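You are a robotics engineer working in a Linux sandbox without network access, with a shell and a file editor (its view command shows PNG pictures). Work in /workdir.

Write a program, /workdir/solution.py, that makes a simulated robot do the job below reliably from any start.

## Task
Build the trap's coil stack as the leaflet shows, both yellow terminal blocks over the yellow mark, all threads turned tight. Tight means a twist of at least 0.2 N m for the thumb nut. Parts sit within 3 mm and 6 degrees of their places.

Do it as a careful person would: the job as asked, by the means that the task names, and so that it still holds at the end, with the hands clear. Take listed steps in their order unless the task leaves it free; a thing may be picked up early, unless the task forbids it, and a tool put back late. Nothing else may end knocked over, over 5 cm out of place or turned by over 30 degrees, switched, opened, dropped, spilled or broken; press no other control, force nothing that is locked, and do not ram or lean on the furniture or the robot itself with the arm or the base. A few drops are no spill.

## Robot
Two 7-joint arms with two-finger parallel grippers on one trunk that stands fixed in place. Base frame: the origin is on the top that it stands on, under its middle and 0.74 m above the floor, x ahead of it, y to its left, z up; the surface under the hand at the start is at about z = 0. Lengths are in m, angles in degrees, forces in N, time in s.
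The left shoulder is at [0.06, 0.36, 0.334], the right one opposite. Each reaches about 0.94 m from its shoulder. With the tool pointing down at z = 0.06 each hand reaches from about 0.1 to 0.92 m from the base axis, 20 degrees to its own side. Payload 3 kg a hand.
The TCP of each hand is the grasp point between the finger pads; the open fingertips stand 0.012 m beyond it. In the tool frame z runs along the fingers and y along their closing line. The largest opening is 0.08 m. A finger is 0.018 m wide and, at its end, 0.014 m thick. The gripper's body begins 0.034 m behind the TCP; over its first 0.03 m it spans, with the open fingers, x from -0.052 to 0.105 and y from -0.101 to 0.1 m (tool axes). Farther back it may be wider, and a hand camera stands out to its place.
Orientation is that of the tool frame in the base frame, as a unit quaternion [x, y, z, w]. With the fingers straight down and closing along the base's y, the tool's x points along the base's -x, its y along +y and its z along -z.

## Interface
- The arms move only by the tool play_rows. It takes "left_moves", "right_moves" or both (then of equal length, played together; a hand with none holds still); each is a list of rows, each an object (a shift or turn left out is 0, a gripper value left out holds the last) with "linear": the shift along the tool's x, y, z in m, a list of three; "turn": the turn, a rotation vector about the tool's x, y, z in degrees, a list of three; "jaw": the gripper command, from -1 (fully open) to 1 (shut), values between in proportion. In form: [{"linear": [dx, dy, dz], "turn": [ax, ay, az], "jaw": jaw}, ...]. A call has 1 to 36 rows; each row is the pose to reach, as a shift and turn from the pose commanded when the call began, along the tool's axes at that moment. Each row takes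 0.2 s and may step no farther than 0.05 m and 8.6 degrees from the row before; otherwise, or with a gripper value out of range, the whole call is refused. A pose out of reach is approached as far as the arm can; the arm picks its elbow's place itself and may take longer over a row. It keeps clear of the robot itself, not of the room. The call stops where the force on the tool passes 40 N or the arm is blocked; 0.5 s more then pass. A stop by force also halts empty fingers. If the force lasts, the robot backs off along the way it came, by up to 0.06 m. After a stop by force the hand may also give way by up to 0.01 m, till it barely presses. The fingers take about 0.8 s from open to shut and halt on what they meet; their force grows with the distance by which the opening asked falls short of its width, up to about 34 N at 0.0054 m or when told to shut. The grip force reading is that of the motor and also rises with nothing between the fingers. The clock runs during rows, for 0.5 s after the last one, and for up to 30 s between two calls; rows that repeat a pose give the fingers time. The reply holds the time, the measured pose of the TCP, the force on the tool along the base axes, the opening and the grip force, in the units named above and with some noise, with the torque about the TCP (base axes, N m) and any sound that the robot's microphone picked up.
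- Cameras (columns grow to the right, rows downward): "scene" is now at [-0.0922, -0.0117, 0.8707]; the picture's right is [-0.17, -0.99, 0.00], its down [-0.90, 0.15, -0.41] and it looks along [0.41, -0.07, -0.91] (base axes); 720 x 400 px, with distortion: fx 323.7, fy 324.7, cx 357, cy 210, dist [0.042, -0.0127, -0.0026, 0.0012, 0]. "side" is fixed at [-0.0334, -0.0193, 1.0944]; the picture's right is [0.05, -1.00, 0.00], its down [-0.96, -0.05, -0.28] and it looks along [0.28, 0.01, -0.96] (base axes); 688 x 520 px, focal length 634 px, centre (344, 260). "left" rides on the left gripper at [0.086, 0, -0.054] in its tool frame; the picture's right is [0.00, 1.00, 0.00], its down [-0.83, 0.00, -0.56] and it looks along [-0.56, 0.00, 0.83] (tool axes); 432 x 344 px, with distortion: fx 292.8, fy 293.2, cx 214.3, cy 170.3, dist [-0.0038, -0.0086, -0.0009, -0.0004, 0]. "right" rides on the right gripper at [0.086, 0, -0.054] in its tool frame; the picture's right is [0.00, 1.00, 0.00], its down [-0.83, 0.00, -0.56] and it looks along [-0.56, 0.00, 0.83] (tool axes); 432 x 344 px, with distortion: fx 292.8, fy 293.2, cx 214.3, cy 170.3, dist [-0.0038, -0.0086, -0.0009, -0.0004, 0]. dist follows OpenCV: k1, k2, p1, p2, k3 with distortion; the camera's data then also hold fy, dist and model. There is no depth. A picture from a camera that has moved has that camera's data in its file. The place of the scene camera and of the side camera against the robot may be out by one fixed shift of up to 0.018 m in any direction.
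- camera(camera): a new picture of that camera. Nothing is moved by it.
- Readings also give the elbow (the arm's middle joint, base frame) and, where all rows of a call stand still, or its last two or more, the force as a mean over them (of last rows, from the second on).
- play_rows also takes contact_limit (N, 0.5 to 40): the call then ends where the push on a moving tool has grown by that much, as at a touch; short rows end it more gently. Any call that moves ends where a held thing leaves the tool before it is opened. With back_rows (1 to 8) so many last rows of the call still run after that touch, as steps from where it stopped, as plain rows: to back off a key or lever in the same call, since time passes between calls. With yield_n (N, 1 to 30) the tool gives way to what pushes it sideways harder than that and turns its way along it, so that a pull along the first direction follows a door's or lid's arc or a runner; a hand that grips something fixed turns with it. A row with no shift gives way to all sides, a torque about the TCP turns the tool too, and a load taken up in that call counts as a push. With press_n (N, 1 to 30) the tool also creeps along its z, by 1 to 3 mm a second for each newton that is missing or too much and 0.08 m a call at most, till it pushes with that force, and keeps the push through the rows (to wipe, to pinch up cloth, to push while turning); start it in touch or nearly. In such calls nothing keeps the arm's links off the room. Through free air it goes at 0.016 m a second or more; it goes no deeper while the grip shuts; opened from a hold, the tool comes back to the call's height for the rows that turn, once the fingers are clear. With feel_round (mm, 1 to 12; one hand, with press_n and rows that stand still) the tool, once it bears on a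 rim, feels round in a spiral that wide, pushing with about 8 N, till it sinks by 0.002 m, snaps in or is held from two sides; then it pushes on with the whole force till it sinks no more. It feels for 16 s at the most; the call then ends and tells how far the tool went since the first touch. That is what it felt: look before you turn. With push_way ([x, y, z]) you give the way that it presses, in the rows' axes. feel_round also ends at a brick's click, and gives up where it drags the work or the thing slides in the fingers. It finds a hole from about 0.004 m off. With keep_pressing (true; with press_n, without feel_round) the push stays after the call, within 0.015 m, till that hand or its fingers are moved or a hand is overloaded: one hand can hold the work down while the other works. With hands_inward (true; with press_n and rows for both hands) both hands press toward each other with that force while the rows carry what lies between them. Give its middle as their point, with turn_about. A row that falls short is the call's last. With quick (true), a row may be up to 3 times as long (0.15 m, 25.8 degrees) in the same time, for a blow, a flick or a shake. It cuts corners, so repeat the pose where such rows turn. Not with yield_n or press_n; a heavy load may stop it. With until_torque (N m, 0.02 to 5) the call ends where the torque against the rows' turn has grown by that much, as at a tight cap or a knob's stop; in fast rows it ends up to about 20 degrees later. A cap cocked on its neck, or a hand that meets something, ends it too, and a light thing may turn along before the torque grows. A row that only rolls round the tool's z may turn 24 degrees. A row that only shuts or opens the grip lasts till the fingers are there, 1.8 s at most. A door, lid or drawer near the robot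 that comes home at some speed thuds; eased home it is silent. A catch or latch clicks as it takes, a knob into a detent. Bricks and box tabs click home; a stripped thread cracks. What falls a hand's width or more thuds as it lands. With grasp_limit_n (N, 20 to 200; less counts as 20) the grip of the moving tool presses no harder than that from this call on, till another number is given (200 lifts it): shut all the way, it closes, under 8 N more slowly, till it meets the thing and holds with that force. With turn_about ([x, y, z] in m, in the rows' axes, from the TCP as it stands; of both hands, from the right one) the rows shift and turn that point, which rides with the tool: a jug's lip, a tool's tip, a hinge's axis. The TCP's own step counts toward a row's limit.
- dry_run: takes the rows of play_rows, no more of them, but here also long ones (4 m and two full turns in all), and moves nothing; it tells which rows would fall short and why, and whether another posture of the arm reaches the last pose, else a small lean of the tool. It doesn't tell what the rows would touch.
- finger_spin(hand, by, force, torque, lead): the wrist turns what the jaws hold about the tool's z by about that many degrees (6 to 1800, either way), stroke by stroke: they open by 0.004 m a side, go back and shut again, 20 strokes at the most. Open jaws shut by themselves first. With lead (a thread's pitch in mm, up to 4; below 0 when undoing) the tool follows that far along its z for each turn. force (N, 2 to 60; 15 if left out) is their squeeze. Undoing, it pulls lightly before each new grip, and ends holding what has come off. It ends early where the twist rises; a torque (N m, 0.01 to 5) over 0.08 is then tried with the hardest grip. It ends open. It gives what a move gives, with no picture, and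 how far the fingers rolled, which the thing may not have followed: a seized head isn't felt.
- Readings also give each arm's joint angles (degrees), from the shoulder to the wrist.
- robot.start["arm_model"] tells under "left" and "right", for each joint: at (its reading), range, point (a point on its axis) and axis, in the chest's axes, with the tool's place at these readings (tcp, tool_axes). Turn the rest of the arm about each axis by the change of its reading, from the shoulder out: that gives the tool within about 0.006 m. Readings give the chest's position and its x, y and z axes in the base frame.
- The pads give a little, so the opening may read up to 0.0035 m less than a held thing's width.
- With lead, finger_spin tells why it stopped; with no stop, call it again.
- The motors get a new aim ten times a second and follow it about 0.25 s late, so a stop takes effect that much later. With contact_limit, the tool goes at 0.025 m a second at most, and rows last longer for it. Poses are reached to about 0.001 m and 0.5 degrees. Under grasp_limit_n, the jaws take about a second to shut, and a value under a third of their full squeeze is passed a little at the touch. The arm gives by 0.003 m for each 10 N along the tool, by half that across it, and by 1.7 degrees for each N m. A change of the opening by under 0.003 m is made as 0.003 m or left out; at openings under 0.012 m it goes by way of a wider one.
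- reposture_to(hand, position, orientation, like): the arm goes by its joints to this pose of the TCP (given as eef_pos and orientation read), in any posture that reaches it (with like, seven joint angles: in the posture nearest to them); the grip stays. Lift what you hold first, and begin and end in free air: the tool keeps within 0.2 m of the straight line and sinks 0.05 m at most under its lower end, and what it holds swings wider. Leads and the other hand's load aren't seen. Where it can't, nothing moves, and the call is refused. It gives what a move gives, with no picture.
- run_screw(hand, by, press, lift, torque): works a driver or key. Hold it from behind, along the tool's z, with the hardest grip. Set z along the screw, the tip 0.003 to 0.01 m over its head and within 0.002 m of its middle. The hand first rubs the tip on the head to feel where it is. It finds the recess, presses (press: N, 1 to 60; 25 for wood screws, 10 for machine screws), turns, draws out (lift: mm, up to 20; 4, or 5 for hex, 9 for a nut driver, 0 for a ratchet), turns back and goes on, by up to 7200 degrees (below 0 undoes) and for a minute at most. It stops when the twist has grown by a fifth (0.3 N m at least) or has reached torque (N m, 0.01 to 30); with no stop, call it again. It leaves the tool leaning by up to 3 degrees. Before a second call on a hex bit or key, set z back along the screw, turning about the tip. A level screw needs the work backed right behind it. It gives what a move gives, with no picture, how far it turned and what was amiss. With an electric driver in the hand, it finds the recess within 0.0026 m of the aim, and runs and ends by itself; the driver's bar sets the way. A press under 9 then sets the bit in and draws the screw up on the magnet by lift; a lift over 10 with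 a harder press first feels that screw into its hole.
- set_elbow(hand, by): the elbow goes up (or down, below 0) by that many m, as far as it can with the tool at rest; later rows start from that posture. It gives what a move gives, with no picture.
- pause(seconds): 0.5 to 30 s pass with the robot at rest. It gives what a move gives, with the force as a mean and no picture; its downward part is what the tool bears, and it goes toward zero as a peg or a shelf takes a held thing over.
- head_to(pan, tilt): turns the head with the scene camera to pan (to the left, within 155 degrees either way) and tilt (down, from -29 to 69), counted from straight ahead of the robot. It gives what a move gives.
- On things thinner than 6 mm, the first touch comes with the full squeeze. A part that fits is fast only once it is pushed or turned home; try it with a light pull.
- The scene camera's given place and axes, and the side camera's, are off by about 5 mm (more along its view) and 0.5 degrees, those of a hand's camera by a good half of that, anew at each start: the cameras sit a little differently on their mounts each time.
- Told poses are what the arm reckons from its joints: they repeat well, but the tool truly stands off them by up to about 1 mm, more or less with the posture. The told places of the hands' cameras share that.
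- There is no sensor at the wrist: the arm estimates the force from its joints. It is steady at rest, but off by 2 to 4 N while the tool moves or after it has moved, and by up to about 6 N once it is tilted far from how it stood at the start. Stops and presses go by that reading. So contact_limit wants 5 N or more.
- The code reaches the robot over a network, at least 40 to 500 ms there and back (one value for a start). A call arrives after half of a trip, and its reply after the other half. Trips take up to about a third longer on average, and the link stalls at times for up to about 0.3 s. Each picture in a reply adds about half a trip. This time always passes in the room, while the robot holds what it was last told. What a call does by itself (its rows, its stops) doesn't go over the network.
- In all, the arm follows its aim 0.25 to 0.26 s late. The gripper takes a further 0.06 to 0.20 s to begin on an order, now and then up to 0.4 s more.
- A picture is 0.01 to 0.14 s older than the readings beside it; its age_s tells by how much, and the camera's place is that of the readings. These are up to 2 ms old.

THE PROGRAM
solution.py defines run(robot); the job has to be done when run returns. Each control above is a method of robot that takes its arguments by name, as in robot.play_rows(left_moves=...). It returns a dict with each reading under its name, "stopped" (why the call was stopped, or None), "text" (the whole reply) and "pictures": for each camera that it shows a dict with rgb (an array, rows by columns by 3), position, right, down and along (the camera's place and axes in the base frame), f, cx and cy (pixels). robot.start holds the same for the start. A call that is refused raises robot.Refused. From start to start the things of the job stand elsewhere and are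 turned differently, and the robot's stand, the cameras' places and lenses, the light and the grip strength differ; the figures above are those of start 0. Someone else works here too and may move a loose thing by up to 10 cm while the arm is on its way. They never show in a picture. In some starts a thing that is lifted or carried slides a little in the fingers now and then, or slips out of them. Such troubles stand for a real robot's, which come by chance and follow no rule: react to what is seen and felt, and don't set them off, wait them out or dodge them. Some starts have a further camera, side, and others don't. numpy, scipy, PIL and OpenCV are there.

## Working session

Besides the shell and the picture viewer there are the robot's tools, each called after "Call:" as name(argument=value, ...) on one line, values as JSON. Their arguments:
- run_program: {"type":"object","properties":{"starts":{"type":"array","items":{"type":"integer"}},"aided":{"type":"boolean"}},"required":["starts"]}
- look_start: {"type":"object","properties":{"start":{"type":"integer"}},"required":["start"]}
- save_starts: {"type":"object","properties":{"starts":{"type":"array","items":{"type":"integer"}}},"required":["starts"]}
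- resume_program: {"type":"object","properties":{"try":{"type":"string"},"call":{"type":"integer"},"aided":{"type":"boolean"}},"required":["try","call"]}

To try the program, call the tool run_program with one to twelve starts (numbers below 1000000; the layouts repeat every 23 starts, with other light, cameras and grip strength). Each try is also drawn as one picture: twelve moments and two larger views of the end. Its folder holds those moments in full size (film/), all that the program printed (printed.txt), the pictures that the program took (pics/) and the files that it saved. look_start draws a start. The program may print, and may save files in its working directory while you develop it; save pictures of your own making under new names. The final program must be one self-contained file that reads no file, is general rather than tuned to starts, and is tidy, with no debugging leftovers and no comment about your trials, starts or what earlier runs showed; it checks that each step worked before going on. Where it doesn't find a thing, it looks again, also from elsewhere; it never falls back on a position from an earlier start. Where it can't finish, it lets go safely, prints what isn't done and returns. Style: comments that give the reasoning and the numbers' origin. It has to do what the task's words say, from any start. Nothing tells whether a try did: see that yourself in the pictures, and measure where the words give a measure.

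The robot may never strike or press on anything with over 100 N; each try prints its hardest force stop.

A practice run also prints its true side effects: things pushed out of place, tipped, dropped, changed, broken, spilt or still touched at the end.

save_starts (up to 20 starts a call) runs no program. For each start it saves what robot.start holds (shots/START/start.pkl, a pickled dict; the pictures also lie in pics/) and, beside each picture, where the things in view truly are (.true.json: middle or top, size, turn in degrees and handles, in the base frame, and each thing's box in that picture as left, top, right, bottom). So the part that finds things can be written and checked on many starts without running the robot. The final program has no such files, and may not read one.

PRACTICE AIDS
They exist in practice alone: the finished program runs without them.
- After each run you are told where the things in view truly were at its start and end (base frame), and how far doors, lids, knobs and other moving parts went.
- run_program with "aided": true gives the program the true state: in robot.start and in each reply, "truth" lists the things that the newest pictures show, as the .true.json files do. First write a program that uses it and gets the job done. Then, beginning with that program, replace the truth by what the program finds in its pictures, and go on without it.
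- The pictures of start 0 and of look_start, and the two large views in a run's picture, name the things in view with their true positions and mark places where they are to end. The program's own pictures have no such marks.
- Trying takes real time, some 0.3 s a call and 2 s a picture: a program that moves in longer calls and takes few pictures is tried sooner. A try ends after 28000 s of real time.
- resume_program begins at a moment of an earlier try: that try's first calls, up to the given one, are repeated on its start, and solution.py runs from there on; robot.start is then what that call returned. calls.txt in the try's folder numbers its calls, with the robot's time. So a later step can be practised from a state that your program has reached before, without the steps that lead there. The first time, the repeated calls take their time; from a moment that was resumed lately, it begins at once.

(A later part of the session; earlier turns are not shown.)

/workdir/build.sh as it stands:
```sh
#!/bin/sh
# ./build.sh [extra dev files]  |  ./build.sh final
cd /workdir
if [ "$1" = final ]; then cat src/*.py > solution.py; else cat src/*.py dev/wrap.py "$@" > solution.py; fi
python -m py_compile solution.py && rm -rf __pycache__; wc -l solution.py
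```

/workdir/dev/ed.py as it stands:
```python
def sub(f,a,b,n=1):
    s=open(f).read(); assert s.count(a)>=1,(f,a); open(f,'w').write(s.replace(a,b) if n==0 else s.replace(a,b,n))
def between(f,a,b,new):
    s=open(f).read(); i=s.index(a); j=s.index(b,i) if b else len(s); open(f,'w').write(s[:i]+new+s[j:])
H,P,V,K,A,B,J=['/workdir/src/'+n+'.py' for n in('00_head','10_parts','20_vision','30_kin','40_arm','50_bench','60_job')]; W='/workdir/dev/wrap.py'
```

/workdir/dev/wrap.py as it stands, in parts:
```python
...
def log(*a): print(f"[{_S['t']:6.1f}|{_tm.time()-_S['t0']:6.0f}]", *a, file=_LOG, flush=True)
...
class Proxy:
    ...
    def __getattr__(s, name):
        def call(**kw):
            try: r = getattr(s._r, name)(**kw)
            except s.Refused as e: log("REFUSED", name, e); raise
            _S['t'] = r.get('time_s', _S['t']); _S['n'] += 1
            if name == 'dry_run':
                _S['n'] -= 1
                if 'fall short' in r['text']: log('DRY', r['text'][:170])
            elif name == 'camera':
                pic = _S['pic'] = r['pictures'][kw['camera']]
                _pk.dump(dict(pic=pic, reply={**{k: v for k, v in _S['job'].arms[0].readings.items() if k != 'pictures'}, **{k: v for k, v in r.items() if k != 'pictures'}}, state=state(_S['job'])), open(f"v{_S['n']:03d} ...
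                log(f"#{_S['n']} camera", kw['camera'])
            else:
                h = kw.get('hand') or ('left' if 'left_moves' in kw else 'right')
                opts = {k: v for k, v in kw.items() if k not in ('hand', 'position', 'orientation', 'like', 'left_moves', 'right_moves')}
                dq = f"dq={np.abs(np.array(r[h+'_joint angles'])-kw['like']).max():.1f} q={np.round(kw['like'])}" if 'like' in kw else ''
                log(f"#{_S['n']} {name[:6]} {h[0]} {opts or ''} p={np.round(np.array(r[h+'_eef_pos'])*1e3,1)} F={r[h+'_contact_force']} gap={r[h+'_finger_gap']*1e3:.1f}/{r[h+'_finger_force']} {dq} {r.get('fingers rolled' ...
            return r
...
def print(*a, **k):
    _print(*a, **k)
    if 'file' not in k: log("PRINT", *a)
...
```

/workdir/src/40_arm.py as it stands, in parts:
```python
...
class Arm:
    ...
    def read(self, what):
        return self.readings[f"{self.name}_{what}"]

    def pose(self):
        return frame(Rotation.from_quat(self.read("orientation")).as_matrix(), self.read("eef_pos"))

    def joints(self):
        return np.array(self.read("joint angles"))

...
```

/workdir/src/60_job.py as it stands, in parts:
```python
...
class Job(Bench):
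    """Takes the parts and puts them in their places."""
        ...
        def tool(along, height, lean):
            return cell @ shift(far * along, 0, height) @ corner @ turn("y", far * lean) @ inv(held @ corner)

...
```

Call:
run_program(starts=[11,1,3,18])

```text
start 11: the program ran to its end; ended at 35 s after 25 calls; force stops 0; side effects: none; picture: runs/016_start11/film.png
truly, at the start (base frame, m): red coil middle [0.075, 0.186, 0.011], turned 141.0 degrees; blue coil middle [0.342, -0.374, 0.011], turned -41.0 degrees; cell cradle middle [0.409, 0.226, 0.008], turned -57.0 degrees; glass cell middle [0.287, 0.38, 0.011], turned -144.0 degrees; clamp plate middle [0.162, 0.023, 0.01], turned 2.0 degrees; spacer sleeve middle [0.457, 0.006, 0.014], turned -43.0 degrees; spacer sleeve middle [0.301, 0.128, 0.014], turned 58.0 degrees; spacer sleeve middle [0.32, 0.083, 0.014], turned 87.0 degrees; spacer sleeve middle [0.256, 0.105, 0.014], turned -148.0 degrees; thumb nut middle [0.178, -0.134, 0.008], turned -33.0 degrees; thumb nut middle [0.218, -0.528, 0.008], turned 38.0 degrees; thumb nut middle [0.167, -0.369, 0.008], turned 101.0 degrees; thumb nut middle [0.327, -0.208, 0.008], turned 152.0 degrees; leaflet middle [0.624, -0.022, 0.133], turned -94.0 degrees; ruler middle [0.7, 0.4, 0.002], turned -86.0 degrees
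truly, at the end (base frame, m): red coil middle [0.075, 0.186, 0.011], turned 141.0 degrees; blue coil middle [0.342, -0.374, 0.011], turned -41.0 degrees; cell cradle middle [0.409, 0.226, 0.008], turned -57.0 degrees; glass cell middle [0.287, 0.38, 0.011], turned -144.0 degrees; clamp plate middle [0.162, 0.023, 0.01], turned 2.0 degrees; spacer sleeve middle [0.457, 0.006, 0.014], turned -43.0 degrees; spacer sleeve middle [0.301, 0.128, 0.014], turned 58.0 degrees; spacer sleeve middle [0.32, 0.083, 0.014], turned 87.0 degrees; spacer sleeve middle [0.256, 0.105, 0.014], turned -148.0 degrees; thumb nut middle [0.178, -0.134, 0.008], turned -33.0 degrees; thumb nut middle [0.218, -0.528, 0.008], turned 38.0 degrees; thumb nut middle [0.167, -0.369, 0.008], turned 101.0 degrees; thumb nut middle [0.327, -0.208, 0.008], turned 152.0 degrees
Traceback (most recent call last):
  File "solution.py", line 1744, in run
    try: _run(Proxy(robot))
         ~~~~^^^^^^^^^^^^^^
  File "solution.py", line 1752, in _run
    job=Job(robot); job.survey()
                    ~~~~~~~~~~^^
  File "solution.py", line 1198, in survey
    self.calibrate(arm)
    ~~~~~~~~~~~~~~^^^^^
  File "solution.py", line 1712, in g
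    t = _tm.time(); r = f(*a, **k); s = show(r, *a, **k)
                        ~^^^^^^^^^
  File "solution.py", line 1215, in calibrate
    self.travel(arm, joints)
    ~~~~~~~~~~~^^^^^^^^^^^^^
  File "solution.py", line 1086, in travel
    self.travel(self.active, self.active.parked)
    ~~~~~~~~~~~^^^^^^^^^^^^^^^^^^^^^^^^^^^^^^^^^
  File "solution.py", line 1096, in travel
    raise Trouble(f"no way was found for the {arm.name} arm")
<run_path>.Trouble: no way was found for the left arm

end t=35 real=47

start 1: the program ran to its end; ended at 35 s after 25 calls; force stops 0; side effects: none; picture: runs/016_start1/film.png
truly, at the start (base frame, m): red coil middle [0.378, 0.259, 0.011], turned -27.0 degrees; blue coil middle [0.502, -0.258, 0.011], turned 85.0 degrees; cell cradle middle [0.151, 0.054, 0.008], turned -107.0 degrees; glass cell middle [0.49, 0.412, 0.011], turned -120.0 degrees; clamp plate middle [0.17, -0.167, 0.01], turned 20.0 degrees; spacer sleeve middle [0.507, 0.17, 0.014], turned -79.0 degrees; spacer sleeve middle [0.275, 0.322, 0.014], turned 120.0 degrees; spacer sleeve middle [0.298, 0.389, 0.014], turned -172.0 degrees; spacer sleeve middle [0.359, 0.486, 0.014], turned -129.0 degrees; thumb nut middle [0.299, -0.074, 0.008], turned 156.0 degrees; thumb nut middle [0.342, -0.307, 0.008], turned 14.0 degrees; thumb nut middle [0.172, -0.343, 0.008], turned 174.0 degrees; thumb nut middle [0.384, -0.378, 0.008], turned -140.0 degrees; leaflet middle [0.644, 0.046, 0.133], turned -94.0 degrees; ruler middle [0.7, 0.5, 0.002], turned -86.0 degrees
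truly, at the end (base frame, m): red coil middle [0.378, 0.259, 0.011], turned -27.0 degrees; blue coil middle [0.502, -0.258, 0.011], turned 85.0 degrees; cell cradle middle [0.151, 0.054, 0.008], turned -107.0 degrees; glass cell middle [0.49, 0.412, 0.011], turned -120.0 degrees; clamp plate middle [0.17, -0.167, 0.01], turned 20.0 degrees; spacer sleeve middle [0.507, 0.17, 0.014], turned -79.0 degrees; spacer sleeve middle [0.275, 0.322, 0.014], turned 120.0 degrees; spacer sleeve middle [0.298, 0.389, 0.014], turned -172.0 degrees; spacer sleeve middle [0.359, 0.486, 0.014], turned -129.0 degrees; thumb nut middle [0.299, -0.074, 0.008], turned 156.0 degrees; thumb nut middle [0.342, -0.307, 0.008], turned 14.0 degrees; thumb nut middle [0.172, -0.343, 0.008], turned 174.0 degrees; thumb nut middle [0.384, -0.378, 0.008], turned -140.0 degrees; leaflet middle [0.644, 0.046, 0.133], turned -94.0 degrees
Traceback (most recent call last):
  File "solution.py", line 1744, in run
    try: _run(Proxy(robot))
         ~~~~^^^^^^^^^^^^^^
  File "solution.py", line 1752, in _run
    job=Job(robot); job.survey()
                    ~~~~~~~~~~^^
  File "solution.py", line 1198, in survey
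    self.calibrate(arm)
    ~~~~~~~~~~~~~~^^^^^
  File "solution.py", line 1712, in g
    t = _tm.time(); r = f(*a, **k); s = show(r, *a, **k)
                        ~^^^^^^^^^
  File "solution.py", line 1215, in calibrate
    self.travel(arm, joints)
    ~~~~~~~~~~~^^^^^^^^^^^^^
  File "solution.py", line 1086, in travel
    self.travel(self.active, self.active.parked)
    ~~~~~~~~~~~^^^^^^^^^^^^^^^^^^^^^^^^^^^^^^^^^
  File "solution.py", line 1096, in travel
    raise Trouble(f"no way was found for the {arm.name} arm")
<run_path>.Trouble: no way was found for the left arm

end t=35 real=47

start 3: the program ran to its end; ended at 145 s after 105 calls; force stops 0; side effects: none; picture: runs/016_start3/film.png
truly, at the start (base frame, m): red coil middle [0.22, 0.214, 0.011], turned 135.0 degrees; blue coil middle [0.373, -0.353, 0.011], turned -23.0 degrees; cell cradle middle [0.43, 0.123, 0.008], turned 98.0 degrees; glass cell middle [0.068, 0.222, 0.011], turned 153.0 degrees; clamp plate middle [0.209, -0.295, 0.01], turned 72.0 degrees; spacer sleeve middle [0.341, 0.275, 0.014], turned 153.0 degrees; spacer sleeve middle [0.288, 0.077, 0.014], turned -115.0 degrees; spacer sleeve middle [0.147, -0.07, 0.014], turned 102.0 degrees; spacer sleeve middle [0.213, 0.078, 0.014], turned -124.0 degrees; thumb nut middle [0.493, -0.406, 0.008], turned 37.0 degrees; thumb nut middle [0.202, -0.511, 0.008], turned 61.0 degrees; thumb nut middle [0.266, -0.457, 0.008], turned -122.0 degrees; thumb nut middle [0.432, -0.233, 0.008], turned 157.0 degrees; leaflet middle [0.61, -0.107, 0.133], turned -88.0 degrees; ruler middle [0.65, 0.35, 0.002], turned -86.0 degrees
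truly, at the end (base frame, m): red coil middle [0.22, 0.214, 0.011], turned 135.0 degrees; blue coil middle [0.373, -0.353, 0.011], turned -23.0 degrees; cell cradle middle [0.43, 0.123, 0.008], turned 98.0 degrees; glass cell middle [0.068, 0.222, 0.011], turned 153.0 degrees; clamp plate middle [0.209, -0.295, 0.01], turned 72.0 degrees; spacer sleeve middle [0.341, 0.275, 0.014], turned 153.0 degrees; spacer sleeve middle [0.288, 0.077, 0.014], turned -115.0 degrees; spacer sleeve middle [0.147, -0.07, 0.014], turned 102.0 degrees; spacer sleeve middle [0.213, 0.078, 0.014], turned -124.0 degrees; thumb nut middle [0.202, -0.511, 0.008], turned 61.0 degrees; thumb nut middle [0.266, -0.457, 0.008], turned -122.0 degrees; thumb nut middle [0.432, -0.233, 0.008], turned 157.0 degrees
 60 0 7.5 hd -27 itself 13 things -3 OK
l 60 4 7.5 hd -27 itself 17 things -3 OK
l 62 -20 12.5 hd -27 itself -5 things -4 left hand would fall short: row 1, 2 (row 1: the arm would meet the robot's body; short by 0.003 m and 0.0 deg
l 62 -10 12.5 hd -27 itself 4 things -4 left hand would fall short: row 2 (row 2: the arm would meet the robot's body; short by 0.019 m and 0.0 degree
l 62 10 12.5 hd -27 itself 22 things -4 OK
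l 62 20 12.5 hd -27 itself 29 things -4 OK
l 63 3.5 11 hd -27 itself 18 things -8 OK
r 45 0 4 hd -27 itself 5 things 17 right hand would fall short: row 2 (row 2: the arm would meet the robot's body; short by 0.023 m and 0.0 degre
r 45 -10 12.5 hd -27 itself -4 things 25 right hand would fall short: row 1, 2 (row 1: the arm would meet the robot's body; short by 0.01 m and 0.0 deg
r 45 10 12.5 hd -27 itself 15 things 25 OK
r 45 20 12.5 hd -27 itself 24 things 25 OK
r 55 0 4 hd -27 itself 11 things 5 right hand would fall short: row 2 (row 2: the arm would meet the robot's body; short by 0.006 m and 0.0 degre
r 55 4 2.5 hd -27 itself 15 things 3 OK
r 55 8 2.5 hd -27 itself 19 things 3 OK
r 55 -20 12.5 hd -27 itself -8 things 13 right hand would fall short: row 1, 2 (row 1: the arm would meet the robot's body; short by 0.012 m and 2.0 de
r 55 -10 12.5 hd -27 itself 1 things 13 right hand would fall short: row 2 (row 2: the arm would meet the robot's body; short by 0.028 m and 0.0 degre
r 55 10 12.5 hd -27 itself 21 things 13 OK
r 55 20 12.5 hd -27 itself 29 things 13 OK
r 60 0 7.5 hd -27 itself 13 things -3 OK
r 60 4 7.5 hd -27 itself 17 things -3 OK
r 62 -20 12.5 hd -27 itself -5 things -4 right hand would fall short: row 2 (row 2: the arm would meet the robot's body; short by 0.036 m and 0.0 degre
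r 62 -10 12.5 hd -27 itself 4 things -4 right hand would fall short: row 2 (row 2: the arm would meet the robot's body; short by 0.017 m and 0.0 degre
r 62 10 12.5 hd -27 itself 22 things -4 OK
r 62 20 12.5 hd -27 itself 29 things -4 OK
r 63 3.5 11 hd -27 itself 18 things -8 OK
r -27 0 12.5 hd 153 itself -11 things 16 right hand would fall short: row 1, 2 (row 1: the arm would meet the robot's body; short by 0.054 m and 0.0 de
r -27 -20 12.5 hd 153 itself 8 things 16 right hand would fall short: row 1, 2 (row 1: the arm would meet the robot's body; short by 0.05 m and 0.0 deg
r -27 -10 12.5 hd 153 itself -2 things 16 right hand would fall short: row 1, 2 (row 1: the arm would meet the robot's body; short by 0.051 m and 0.0 de
end t=144 real=169

start 18: the program ran to its end; ended at 136 s after 106 calls; force stops 0; side effects: none; picture: runs/016_start18/film.png
truly, at the start (base frame, m): red coil middle [0.382, 0.058, 0.011], turned -12.0 degrees; blue coil middle [0.556, -0.498, 0.011], turned -103.0 degrees; cell cradle middle [0.508, 0.229, 0.008], turned 3.0 degrees; glass cell middle [0.106, 0.229, 0.011], turned 120.0 degrees; clamp plate middle [0.235, -0.323, 0.01], turned -58.0 degrees; spacer sleeve middle [0.391, 0.228, 0.014], turned 155.0 degrees; spacer sleeve middle [0.179, 0.026, 0.014], turned -159.0 degrees; spacer sleeve middle [0.258, 0.173, 0.014], turned -89.0 degrees; spacer sleeve middle [0.487, -0.013, 0.014], turned -66.0 degrees; thumb nut middle [0.48, -0.383, 0.008], turned -144.0 degrees; thumb nut middle [0.349, -0.476, 0.008], turned 65.0 degrees; thumb nut middle [0.393, -0.383, 0.008], turned 1.0 degrees; leaflet middle [0.66, -0.132, 0.133], turned -91.0 degrees; ruler middle [0.7, 0.3, 0.002], turned -86.0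 degrees; tape measure middle [0.69, -0.68, 0.033], turned -70.0 degrees
truly, at the end (base frame, m): red coil middle [0.382, 0.058, 0.011], turned -12.0 degrees; blue coil middle [0.556, -0.498, 0.011], turned -103.0 degrees; cell cradle middle [0.508, 0.229, 0.008], turned 3.0 degrees; glass cell middle [0.106, 0.229, 0.011], turned 120.0 degrees; clamp plate middle [0.235, -0.323, 0.01], turned -58.0 degrees; spacer sleeve middle [0.391, 0.228, 0.014], turned 155.0 degrees; spacer sleeve middle [0.179, 0.026, 0.014], turned -159.0 degrees; spacer sleeve middle [0.258, 0.173, 0.014], turned -89.0 degrees; spacer sleeve middle [0.487, -0.013, 0.014], turned -66.0 degrees; thumb nut middle [0.48, -0.383, 0.008], turned -144.0 degrees; thumb nut middle [0.349, -0.476, 0.008], turned 65.0 degrees; thumb nut middle [0.393, -0.383, 0.008], turned 1.0 degrees
 0.22] 119.23011350479823
l 45 0 4 hd -61 itself 11 things 17 OK
l 45 -20 12.5 hd -61 itself -7 things 25 left hand would fall short: row 2 (row 2: the arm would meet the robot's body; short by 0.032 m and 0.0 degree
l 45 -10 12.5 hd -61 itself 2 things 25 left hand would fall short: row 2 (row 2: the arm would meet the robot's body; short by 0.006 m and 0.0 degree
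l 45 10 12.5 hd -61 itself 21 things 25 OK
l 45 20 12.5 hd -61 itself 31 things 25 OK
l 55 0 4 hd -61 itself 28 things 5 OK
l 55 4 2.5 hd -61 itself 32 things 3 OK
l 55 8 2.5 hd -61 itself 36 things 3 OK
l 55 -20 12.5 hd -61 itself 10 things 13 OK
l 55 -10 12.5 hd -61 itself 20 things 13 OK
l 55 10 12.5 hd -61 itself 39 things 13 OK
l 55 20 12.5 hd -61 itself 49 things 13 OK
l 60 0 7.5 hd -61 itself 37 things -3 OK
l 60 4 7.5 hd -61 itself 41 things -3 OK
l 62 -20 12.5 hd -61 itself 18 things -4 OK
l 62 -10 12.5 hd -61 itself 28 things -4 OK
l 62 10 12.5 hd -61 itself 48 things -4 OK
l 62 20 12.5 hd -61 itself 58 things -4 OK
l 63 3.5 11 hd -61 itself 42 things -8 OK
r 45 0 4 hd -61 itself 11 things 17 OK
r 45 -20 12.5 hd -61 itself -7 things 19 right hand would fall short: row 2 (row 2: the arm would meet the robot's body; short by 0.025 m and 0.0 degre
r 45 -10 12.5 hd -61 itself 2 things 25 right hand would fall short: row 2 (row 2: the arm would meet the robot's body; short by 0.007 m and 0.0 degre
r 45 10 12.5 hd -61 itself 21 things 25 OK
r 45 20 12.5 hd -61 itself 31 things 25 OK
r 55 0 4 hd -61 itself 28 things 5 OK
r 55 4 2.5 hd -61 itself 32 things 3 OK
r 55 8 2.5 hd -61 itself 36 things 3 OK
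r 55 -20 12.5 hd -61 itself 10 things 13 OK
r 55 -10 12.5 hd -61 itself 20 things 13 OK
r 55 10 12.5 hd -61 itself 39 things 13 OK
r 55 20 12.5 hd -61 itself 49 things 13 OK
r 60 0 7.5 hd -61 itself 37 things -3 OK
r 60 4 7.5 hd -61 itself 41 things -3 OK
r 62 -20 12.5 hd -61 itself 18 things -4 OK
r 62 -10 12.5 hd -61 itself 28 things -4 OK
r 62 10 12.5 hd -61 itself 48 things -4 OK
r 62 20 12.5 hd -61 itself 58 things -4 OK
r 63 3.5 11 hd -61 itself 42 things -8 OK
r -27 0 12.5 hd 119 itself 30 things 16 OK
r -27 -20 12.5 hd 119 itself 49 things 14 OK
r -27 -10 12.5 hd 119 itself 40 things 16 OK
r -27 10 12.5 hd 119 itself 20 things 16 OK
r -27 20 12.5 hd 119 itself 10 things 16 right hand would fall short: row 2 (row 2: the arm would meet the robot's body; short by 0.029 m and 0.0 degre
r -15 0 12.5 hd 119 itself 16 things 29 OK
r 0 0 119 T no way was found for the right arm
end t=136 real=157
```

```bash
cd /workdir; cat runs/016_start11/log.txt | cut -c1-260; grep -n "no way\|REFUSED\|NONE" runs/016_start3/log.txt runs/016_start18/log.txt | cut -c1-200; head -30 runs/016_start3/printed.txt | cut -c1-150
```

```text
[   0.0|     2] #1 camera scene
[   0.0|     6] REFUSED reposture_to it found no way there; nothing moved
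[   0.0|     6]   route (0.0s) 3 postures
[   4.3|     8] #2 repost l  p=[402.1 323.9 478.2] F=[0.8, 0.2, 0.4] gap=80.0/0.2 dq=0.6 q=[ -0. -30.   4. 125.   4.  98.  12.]  
[   4.3|     8] REFUSED reposture_to it found no way there; nothing moved
[   4.3|     8]   route (0.0s) 3 postures
[   6.3|    10] #3 repost l  p=[203.3 599.1 572.3] F=[0.5, 0.6, -0.9] gap=80.0/0.0 dq=0.2 q=[ -7. -58. -28. 122. -15. 105.  -6.]  
[   8.0|    12] #4 repost l  p=[228.5 360.  594.1] F=[-1.4, -0.4, 0.5] gap=80.0/0.1 dq=0.6 q=[  0. -60.   0. 125.   0. 115.   0.]  
[   8.0|    12] REFUSED reposture_to it found no way there; nothing moved
[   8.0|    12]   route (0.0s) 3 postures
[   9.5|    14] #5 repost r  p=[346.8   2.5 531.6] F=[0.9, -0.8, -1.5] gap=80.0/0.2 dq=0.3 q=[ 28. -16.  20. 105.   4.  92.  21.]  
[   9.5|    14] REFUSED reposture_to it found no way there; nothing moved
[   9.5|    14]   route (0.0s) 3 postures
[  12.0|    16] #6 repost r  p=[ 328.5 -324.1  595.5] F=[0.1, 0.0, -1.1] gap=80.0/0.0 dq=0.3 q=[  7. -42.  -0. 116.   0. 110.   9.]  
[  13.3|    18] #7 repost r  p=[ 229.2 -359.4  593.2] F=[-1.2, -1.3, 0.2] gap=80.0/0.1 dq=0.2 q=[  0. -60.   0. 125.   0. 115.   0.]  
[  13.3|    19] #8 camera scene
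[  13.3|    21]   refine find_leaflet [ 1.69 -3.97  1.45  1.32  0.1   1.12] share 0.99
[  19.0|    28] #9 repost l  p=[355.7  19.3 261.9] F=[0.9, -0.6, 1.3] gap=80.0/0.0 dq=2.6 q=[ 34. -11.  15. 142.   4.  49. -44.]  
[  19.0|    29] #10 camera left
[  23.4|    33] #11 repost l  p=[380.3 -56.7 198.7] F=[0.1, -0.1, 0.5] gap=80.0/0.1 dq=0.6 q=[  33.    7.   19.  131.   -4.   42. -155.]  
[  23.4|    34] #12 camera left
[  29.8|    39] #13 repost l  p=[393.5 -20.2 225.3] F=[-0.4, 0.1, 0.0] gap=80.0/0.0 dq=5.5 q=[ 29.   6.  13. 128.  27.  57.  55.]  
[  29.8|    41] #14 camera left
[  29.8|    41]   calibrate (17.4s) left mount [ 2.1  -0.76 -2.94  0.15  0.14 -0.19] base [349.83 -50.84] -89.94
[  29.8|    42] REFUSED reposture_to it found no way there; nothing moved
[  29.8|    42]   route (0.0s) 3 postures
[  32.2|    43] #15 repost l  p=[351.1 -14.7 418.1] F=[0.6, 1.7, -1.3] gap=80.0/0.1 dq=1.5 q=[ 22. -10.  17. 117.  31.  87.  43.]  
[  32.2|    44] REFUSED reposture_to it found no way there; nothing moved
[  32.2|    44]   route (0.0s) 3 postures
[  33.5|    45] #16 repost l  p=[312.4  34.6 397.6] F=[-0.5, 0.6, -0.4] gap=80.0/0.0 dq=0.2 q=[ 23. -17.  18. 125.  23.  90.  30.]  
[  33.5|    45] REFUSED reposture_to it found no way there; nothing moved
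[  33.5|    45]   route (0.0s) 3 postures
[  34.9|    46] #17 repost l  p=[338.   45.8 488.1] F=[0.0, -0.2, -0.4] gap=80.0/0.1 dq=0.5 q=[ 21. -23.  20. 116.  14.  92.  16.]  
[  34.9|    47] REFUSED reposture_to it found no way there; nothing moved
[  34.9|    47] PRINT Traceback (most recent call last):
  File "solution.py", line 1744, in run
    try: _run(Proxy(robot))
         ~~~~^^^^^^^^^^^^^^
  File "solution.py", line 1752, in _run
    job=Job(robot); job.survey()
                    ~~~~~~~~~~^^
  File "solution.py", line 1198, in survey
    self.calibrate(arm)
    ~~~~~~~~~~~~~~^^^^^
  File "solution.py", line 1712, in g
    t = _tm.time(); r = f(*a, **k); s = show(r, *a, **k)
                        ~^^^^^^^^^
  File "solution.py", line 1215, in calibrate
    self.travel(arm, joints)
    ~~~~~~~~~~~^^^^^^^^^^^^^
  File "solution.py", line 1086, in travel
    self.travel(self.active, self.active.parked)
    ~~~~~~~~~~~^^^^^^^^^^^^^^^^^^^^^^^^^^^^^^^^^
  File "solution.py", line 1096, in travel
    raise Trouble(f"no way was found for the {arm.name} arm")
<run_path>.Trouble: no way was found for the left arm

[  34.9|    47] PRINT end t=35 real=47
runs/016_start3/log.txt:3:[   5.7|    11] REFUSED reposture_to it found no way there; nothing moved
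runs/016_start3/log.txt:6:[   8.0|    13] REFUSED reposture_to it found no way there; nothing moved
runs/016_start3/log.txt:31:[  50.6|    73] REFUSED reposture_to it found no way there; nothing moved
runs/016_start3/log.txt:34:[  58.7|    76] REFUSED reposture_to it found no way there; nothing moved
runs/016_start3/log.txt:37:[  60.8|    78] REFUSED reposture_to it found no way there; nothing moved
runs/016_start3/log.txt:40:[  63.0|    81] REFUSED reposture_to it found no way there; nothing moved
runs/016_start3/log.txt:41:[  63.0|    81] PRINT Looking from elsewhere: no way was found for the right arm.
runs/016_start3/log.txt:42:[  63.0|    81] REFUSED reposture_to it found no way there; nothing moved
runs/016_start3/log.txt:45:[  65.3|    83] REFUSED reposture_to it found no way there; nothing moved
runs/016_start3/log.txt:61:[  85.6|   106] REFUSED reposture_to it found no way there; nothing moved
runs/016_start3/log.txt:64:[  87.5|   108] REFUSED reposture_to it found no way there; nothing moved
runs/016_start3/log.txt:67:[  89.4|   110] REFUSED reposture_to it found no way there; nothing moved
runs/016_start3/log.txt:70:[  91.6|   112] REFUSED reposture_to it found no way there; nothing moved
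runs/016_start3/log.txt:71:[  91.6|   112] PRINT l 45 0 -27 T no way was found for the left arm
runs/016_start3/log.txt:72:[  91.6|   112] REFUSED reposture_to it found no way there; nothing moved
runs/016_start3/log.txt:75:[  93.9|   115] REFUSED reposture_to it found no way there; nothing moved
runs/016_start3/log.txt:78:[  96.2|   117] REFUSED reposture_to it found no way there; nothing moved
runs/016_start3/log.txt:81:[  98.2|   119] REFUSED reposture_to it found no way there; nothing moved
runs/016_start3/log.txt:82:[  98.2|   119] PRINT l 45 -10 -27 T no way was found for the left arm
runs/016_start18/log.txt:3:[   5.8|    11] REFUSED reposture_to it found no way there; nothing moved
runs/016_start18/log.txt:6:[   8.2|    13] REFUSED reposture_to it found no way there; nothing moved
runs/016_start18/log.txt:20:[  35.0|    44] REFUSED reposture_to it found no way there; nothing moved
runs/016_start18/log.txt:33:[  52.6|    74] REFUSED reposture_to it found no way there; nothing moved
runs/016_start18/log.txt:36:[  61.6|    76] REFUSED reposture_to it found no way there; nothing moved
runs/016_start18/log.txt:39:[  63.7|    78] REFUSED reposture_to it found no way there; nothing moved
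runs/016_start18/log.txt:42:[  65.8|    81] REFUSED reposture_to it found no way there; nothing moved
runs/016_start18/log.txt:43:[  65.8|    81] PRINT Looking from elsewhere: no way was found for the right arm.
runs/016_start18/log.txt:44:[  65.8|    81] REFUSED reposture_to it found no way there; nothing moved
runs/016_start18/log.txt:82:[ 100.7|   119] REFUSED reposture_to it found no way there; nothing moved
runs/016_start18/log.txt:85:[ 102.8|   121] REFUSED reposture_to it found no way there; nothing moved
runs/016_start18/log.txt:88:[ 104.8|   123] REFUSED reposture_to it found no way there; nothing moved
runs/016_start18/log.txt:121:[ 127.3|   151] REFUSED reposture_to it found no way there; nothing moved
runs/016_start18/log.txt:124:[ 131.9|   153] REFUSED reposture_to it found no way there; nothing moved
runs/016_start18/log.txt:127:[ 133.7|   154] REFUSED reposture_to it found no way there; nothing moved
runs/016_start18/log.txt:130:[ 135.7|   157] REFUSED reposture_to it found no way there; nothing moved
runs/016_start18/log.txt:131:[ 135.7|   157] PRINT r 0 0 119 T no way was found for the right arm
layout 3
Looking from elsewhere: no way was found for the right arm.
[0.07 0.22] 153.37159706177
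l 45 0 -27 T no way was found for the left arm
l 45 -10 -27 T no way was found for the left arm
l 45 10 12.5 hd -27 itself 15 things 9 OK
l 45 20 12.5 hd -27 itself 24 things 25 OK
l 55 0 4 hd -27 itself 11 things 5 left hand would fall short: row 2 (row 2: the arm would meet the robot's body; short by 0.009 m and 0.0 degree
l 55 4 2.5 hd -27 itself 15 things 3 OK
l 55 8 2.5 hd -27 itself 19 things 3 OK
l 55 -20 12.5 hd -27 itself -8 things 13 left hand would fall short: row 1, 2 (row 1: the arm would meet the robot's body; short by 0.013 m and 2.0 de
l 55 -10 12.5 hd -27 itself 1 things 13 left hand would fall short: row 2 (row 2: the arm would meet the robot's body; short by 0.029 m and 0.0 degree
l 55 10 12.5 hd -27 itself 21 things 13 OK
l 55 20 12.5 hd -27 itself 29 things 13 OK
l 60 0 7.5 hd -27 itself 13 things -3 OK
l 60 4 7.5 hd -27 itself 17 things -3 OK
l 62 -20 12.5 hd -27 itself -5 things -4 left hand would fall short: row 1, 2 (row 1: the arm would meet the robot's body; short by 0.003 m and 0.0 de
l 62 -10 12.5 hd -27 itself 4 things -4 left hand would fall short: row 2 (row 2: the arm would meet the robot's body; short by 0.019 m and 0.0 degree
l 62 10 12.5 hd -27 itself 22 things -4 OK
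l 62 20 12.5 hd -27 itself 29 things -4 OK
l 63 3.5 11 hd -27 itself 18 things -8 OK
r 45 0 4 hd -27 itself 5 things 17 right hand would fall short: row 2 (row 2: the arm would meet the robot's body; short by 0.023 m and 0.0 degre
r 45 -10 12.5 hd -27 itself -4 things 25 right hand would fall short: row 1, 2 (row 1: the arm would meet the robot's body; short by 0.01 m and 0.0 de
r 45 10 12.5 hd -27 itself 15 things 25 OK
r 45 20 12.5 hd -27 itself 24 things 25 OK
r 55 0 4 hd -27 itself 11 things 5 right hand would fall short: row 2 (row 2: the arm would meet the robot's body; short by 0.006 m and 0.0 degre
r 55 4 2.5 hd -27 itself 15 things 3 OK
r 55 8 2.5 hd -27 itself 19 things 3 OK
r 55 -20 12.5 hd -27 itself -8 things 13 right hand would fall short: row 1, 2 (row 1: the arm would meet the robot's body; short by 0.012 m and 2.0 d
r 55 -10 12.5 hd -27 itself 1 things 13 right hand would fall short: row 2 (row 2: the arm would meet the robot's body; short by 0.028 m and 0.0 degre
```

```bash
cd /workdir; for r in 012 013 014 015 016; do echo $r $(cat runs/${r}_*/log.txt | grep -c "REFUSED") $(cat runs/${r}_*/log.txt | grep -c "repost"); done; head -12 runs/014_start11/log.txt | cut -c1-200;  head -12 runs/015_start1/log.txt | cut -c1-200; diff <(grep -n "def swing" -A24 /tmp/src_before_016/40_arm.py | cut -d- -f2-) <(grep -n "def swing" -A24 src/40_arm.py| cut -d- -f2-); grep -n "FOLDED\|PARKED" /tmp/src_before_016/*.py runs/014_start11/solution.py; head -30 runs/016_start11/calls.txt | cut -c1-300
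```

```text
012 0 118
013 15 449
014 141 1812
015 129 803
016 47 147
[   2.0|     2] #1 repost l  p=[367.1 359.7 642.2] F=[-0.1, 0.2, -0.7] gap=80.0/0.2 dq=0.9 q=[  0. -35.   0. 105.   0. 110. -45.]  
[   4.5|     5] #2 repost r  p=[ 367.  -359.8  641.7] F=[0.2, -0.3, -0.5] gap=80.0/0.0 dq=0.6 q=[  0. -35.   0. 105.   0. 110. -45.]  
[   4.5|     8] #3 camera scene
[   4.5|     9]   refine find_leaflet [ 1.77 -3.93  1.42  1.32  0.11  1.13] share 0.99
[   9.6|    15] #4 repost l  p=[386.8  10.4 261.1] F=[0.2, 0.0, 1.3] gap=80.0/0.1 dq=1.6 q=[ 39.  -7.   8. 137.   1.  49. -74.]  
[   9.6|    17] #5 camera left
[  13.7|    22] #6 repost l  p=[370.3 -67.1 198.3] F=[0.0, 0.0, -0.5] gap=80.0/0.1 dq=0.3 q=[  27.    8.   27.  131.   -6.   42. -182.]  
[  13.7|    24] #7 camera left
[  20.6|    31] #8 repost l  p=[313.  -41.9 225.7] F=[0.2, 0.5, 1.1] gap=80.0/0.1 dq=6.6 q=[ 39.  -4.  19. 140.   2.  43.  56.]  
[  20.6|    34] #9 camera left
[  20.6|    35]   calibrate (23.8s) left mount [ 2.36 -1.44 -2.48  0.05  0.05  0.02] base [349.66 -50.96] -90.21
[  24.5|    40] #10 repost l  p=[366.9 359.7 642.1] F=[-0.2, -0.8, 1.1] gap=80.0/0.0 dq=0.8 q=[  0. -35.   0. 105.   0. 110. -45.]  
[   0.0|     2] #1 camera scene
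[   0.0|     5] REFUSED reposture_to it found no way there; nothing moved
[   0.0|     5]   route (0.0s) 3 postures
[   3.8|     7] #2 repost l  p=[394. 328. 463.] F=[0.5, 0.2, 3.8] gap=80.0/0.0 dq=0.2 q=[  1. -32.   2. 129.   4.  96.  11.]  
[   3.8|     7] REFUSED reposture_to it found no way there; nothing moved
[   3.8|     7]   route (0.0s) 3 postures
[   5.7|     8] #3 repost l  p=[203.2 599.2 571. ] F=[-0.4, -1.1, 2.0] gap=80.0/0.0 dq=0.4 q=[ -7. -58. -28. 123. -15. 105.  -6.]  
[   7.3|    10] #4 repost l  p=[228.7 359.9 593.4] F=[-0.9, -0.1, 2.6] gap=80.0/0.1 dq=0.6 q=[  0. -60.   0. 125.   0. 115.   0.]  
[   7.3|    10] REFUSED reposture_to it found no way there; nothing moved
[   7.3|    10]   route (0.0s) 3 postures
[   9.0|    12] #5 repost r  p=[296.6  -9.1 536.8] F=[-1.8, -2.3, -0.2] gap=80.0/0.1 dq=0.2 q=[ 32. -23.  20. 110.   5.  94.  24.]  
[   9.0|    12] REFUSED reposture_to it found no way there; nothing moved
1,2c1,4
< 79:    def swing(self, joints):
<         """A move that is straight in the joints, cut up to keep reposture_to's bounds. False if refused."""
---
> 88:    def swing(self, joints):
>         """A move that is straight in the joints, cut up to keep reposture_to's bounds.
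> 
>         Gives False if the robot refused it, or took another posture than the one asked for."""
17c19
<         return True
---
>         return np.abs(self.joints() - joints).max() < 15
24,25d25
<             view.cover(apply(self.pose(), np.array(
<                 [(x, side * (inner + y), z) for x in (-0.0105, 0.0105)
/tmp/src_before_016/40_arm.py:5:FOLDED = np.array([0, -60, 0, 125, 0, 115, 0.0])  # the hand high over its own shoulder, out of the head's view
/tmp/src_before_016/40_arm.py:19:        self.parked = np.r_[self.joints()[0], FOLDED[1:]]  # not swung round until the wall's place is known
/tmp/src_before_016/50_bench.py:119:                postures = FOLDED + np.outer([0, 10, -10, 20, -20, 30, -30, 45, -45], np.eye(7)[0])
runs/014_start11/solution.py:857:PARKED = np.array([0, -35, 0, 105, 0, 110, -45.0])  # high on its own side, out of the head's view
runs/014_start11/solution.py:1000:        posture = PARKED if other is self.active else other.joints()
runs/014_start11/solution.py:1006:            self.travel(self.active, PARKED)
runs/014_start11/solution.py:1019:            if np.abs(arm.joints() - PARKED).max() > 5:
runs/014_start11/solution.py:1020:                self.travel(arm, PARKED)
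1 0.1 s camera
2 4.3 s reposture_to
3 6.3 s reposture_to
4 8.0 s reposture_to
5 9.5 s reposture_to
6 12.0 s reposture_to
7 13.3 s reposture_to
8 13.5 s camera
9 19.0 s reposture_to
10 19.2 s camera
11 23.4 s reposture_to
12 23.5 s camera
13 29.8 s reposture_to
14 29.9 s camera
15 32.2 s reposture_to
16 33.5 s reposture_to
17 34.9 s reposture_to
```

```bash
cd /workdir; python - <<'E'
exec(open('dev/ed.py').read())
sub(W,'''except s.Refused as e: log("REFUSED", name, e); raise''','''except s.Refused as e: log("REFUSED", name, e, *([np.round(_S['job'].arms[0].readings[kw['hand']+'_joint angles']), '->', np.round(kw['like'])] if 'like' in kw else [])); raise''')
E
cat > dev/x_probe3.py <<'E'
def _go(arm,q,like=True):
    goal=arm.linkage.tool(np.array(q,float)); kw=dict(like=list(map(float,q))) if like else {}
    try: r=arm.call("reposture_to",hand=arm.name,position=goal[:3,3].tolist(),orientation=Rotation.from_matrix(goal[:3,:3]).as_quat().tolist(),**kw)
    except arm.robot.Refused as e: return str(e)[:60]
    arm.aim=arm.pose(); return 'OK'
def _run(robot):
    job=Job(robot); arm=job.arms[0]; A=[0,-30,0,125,0,98,0]
    def home():
        if np.abs(arm.joints()-A).max()>3 and _go(arm,A)!='OK':
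            print('  home refused from',arm.joints().round())
            for s in (.33,.5,1): _go(arm,arm.joints()+(A-arm.joints())*s)
    for q,like in [([0,-60,0,125,0,115,0],1),([0,-60,0,125,0,115,0],1),([0,-60,0,125,0,115,0],0),([0,-60,0,125,0,98,0],1),([0,-55,0,125,0,110,0],1),([0,-50,0,125,0,105,0],1),([0,-45,0,125,0,100,0],1),([0,-45,0,125,0,115,0],1),([0,-30,0,125,0,115,0],1),([0,-30,0,125,0,128,0],1),
        ([0,-60,0,125,0,115,-45],1),([0,-60,0,125,0,115,-90],1),([0,-60,0,115,0,125,0],1),([0,-60,0,140,0,100,0],1),([0,-60,0,155,0,85,0],1),([0,-60,0,100,0,100,0],1),([0,-60,-28,122,-15,105,-6],1),([0,-60,-10,125,0,115,0],1),([0,-60,10,125,0,115,0],1),([-15,-60,0,125,0,115,0],1),([15,-60,0,125,0,115,0],1),([0,-75,0,140,0,115,0],1),([0,-35,0,105,0,110,-45],1),([0,-45,0,110,0,115,-45],1),([0,-50,0,115,0,115,0],1)]:
        home(); r=_go(arm,q,like); print(q,like,r,arm.joints().round() if r=='OK' else '',(arm.linkage.tool(np.array(q,float))[:3,3]*1e3).round())
E
./build.sh dev/x_probe3.py
```

```text
1760 solution.py
```

Call:
run_program(starts=[11])

```text
start 11: the program ran to its end; ended at 50 s after 39 calls; force stops 0; side effects: none; picture: runs/017_start11/film.png
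truly, at the start (base frame, m): red coil middle [0.075, 0.186, 0.011], turned 141.0 degrees; blue coil middle [0.342, -0.374, 0.011], turned -41.0 degrees; cell cradle middle [0.409, 0.226, 0.008], turned -57.0 degrees; glass cell middle [0.287, 0.38, 0.011], turned -144.0 degrees; clamp plate middle [0.162, 0.023, 0.01], turned 2.0 degrees; spacer sleeve middle [0.457, 0.006, 0.014], turned -43.0 degrees; spacer sleeve middle [0.301, 0.128, 0.014], turned 58.0 degrees; spacer sleeve middle [0.32, 0.083, 0.014], turned 87.0 degrees; spacer sleeve middle [0.256, 0.105, 0.014], turned -148.0 degrees; thumb nut middle [0.178, -0.134, 0.008], turned -33.0 degrees; thumb nut middle [0.218, -0.528, 0.008], turned 38.0 degrees; thumb nut middle [0.167, -0.369, 0.008], turned 101.0 degrees; thumb nut middle [0.327, -0.208, 0.008], turned 152.0 degrees; leaflet middle [0.624, -0.022, 0.133], turned -94.0 degrees; ruler middle [0.7, 0.4, 0.002], turned -86.0 degrees
truly, at the end (base frame, m): red coil middle [0.075, 0.186, 0.011], turned 141.0 degrees; blue coil middle [0.342, -0.374, 0.011], turned -41.0 degrees; cell cradle middle [0.409, 0.226, 0.008], turned -57.0 degrees; glass cell middle [0.287, 0.38, 0.011], turned -144.0 degrees; clamp plate middle [0.162, 0.023, 0.01], turned 2.0 degrees; spacer sleeve middle [0.457, 0.006, 0.014], turned -43.0 degrees; spacer sleeve middle [0.301, 0.128, 0.014], turned 58.0 degrees; spacer sleeve middle [0.32, 0.083, 0.014], turned 87.0 degrees; spacer sleeve middle [0.256, 0.105, 0.014], turned -148.0 degrees; thumb nut middle [0.178, -0.134, 0.008], turned -33.0 degrees; thumb nut middle [0.218, -0.528, 0.008], turned 38.0 degrees; thumb nut middle [0.167, -0.369, 0.008], turned 101.0 degrees; thumb nut middle [0.327, -0.208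, 0.008], turned 152.0 degrees; leaflet middle [0.624, -0.022, 0.133], turned -94.0 degrees
[0, -60, 0, 125, 0, 115, 0] 1 it found no way there; nothing moved  [229. 360. 594.]
[0, -60, 0, 125, 0, 115, 0] 1 it found no way there; nothing moved  [229. 360. 594.]
[0, -60, 0, 125, 0, 115, 0] 0 it found no way there; nothing moved  [229. 360. 594.]
[0, -60, 0, 125, 0, 98, 0] 1 it found no way there; nothing moved  [285. 360. 628.]
[0, -55, 0, 125, 0, 110, 0] 1 OK [ -0. -55.   0. 125.   0. 110.  -0.] [269. 360. 585.]
[0, -50, 0, 125, 0, 105, 0] 1 OK [ -0. -50.   0. 125.   0. 105.  -0.] [309. 360. 572.]
[0, -45, 0, 125, 0, 100, 0] 1 OK [ -0. -45.   0. 125.   0. 100.  -0.] [347. 360. 557.]
[0, -45, 0, 125, 0, 115, 0] 1 OK [ -0. -45.   0. 125.   0. 115.  -0.] [290. 360. 541.]
[0, -30, 0, 125, 0, 115, 0] 1 OK [ -0. -30.   0. 125.   0. 115.  -0.] [336. 360. 474.]
[0, -30, 0, 125, 0, 128, 0] 1 OK [ -0. -30.   0. 125.   0. 128.   0.] [286. 360. 486.]
[0, -60, 0, 125, 0, 115, -45] 1 it found no way there; nothing moved  [229. 360. 594.]
[0, -60, 0, 125, 0, 115, -90] 1 it found no way there; nothing moved  [229. 360. 594.]
[0, -60, 0, 115, 0, 125, 0] 1 it found no way there; nothing moved  [183. 360. 644.]
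[0, -60, 0, 140, 0, 100, 0] 1 OK [ -0. -60.   0. 140.   0. 100.  -0.] [279. 360. 504.]
[0, -60, 0, 155, 0, 85, 0] 1 OK [ -0. -60.   0. 155.   0.  85.  -0.] [305. 360. 405.]
[0, -60, 0, 100, 0, 100, 0] 1 it found no way there; nothing moved  [212. 360. 809.]
[0, -60, -28, 122, -15, 105, -6] 1 OK [ -2. -59. -28. 122. -14. 105.  -7.] [222. 582. 581.]
[0, -60, -10, 125, 0, 115, 0] 1 OK [ -0. -60. -10. 125.   0. 115.  -0.] [226. 414. 589.]
[0, -60, 10, 125, 0, 115, 0] 1 OK [  1. -60.  10. 125.  -0. 115.   0.] [226. 306. 589.]
[-15, -60, 0, 125, 0, 115, 0] 1 it found no way there; nothing moved  [223. 404. 594.]
[15, -60, 0, 125, 0, 115, 0] 1 it found no way there; nothing moved  [223. 316. 594.]
[0, -75, 0, 140, 0, 115, 0] 1 it found no way there; nothing moved  [177. 360. 526.]
[0, -35, 0, 105, 0, 110, -45] 1 OK [  1. -35.  -0. 105.  -0. 110. -45.] [367. 360. 642.]
[0, -45, 0, 110, 0, 115, -45] 1 OK [  1. -45.  -0. 110.  -0. 115. -44.] [296. 360. 646.]
[0, -50, 0, 115, 0, 115, 0] 1 OK [ -0. -50.   0. 115.   0. 115.   0.] [272. 360. 630.]
end t=50 real=36
```

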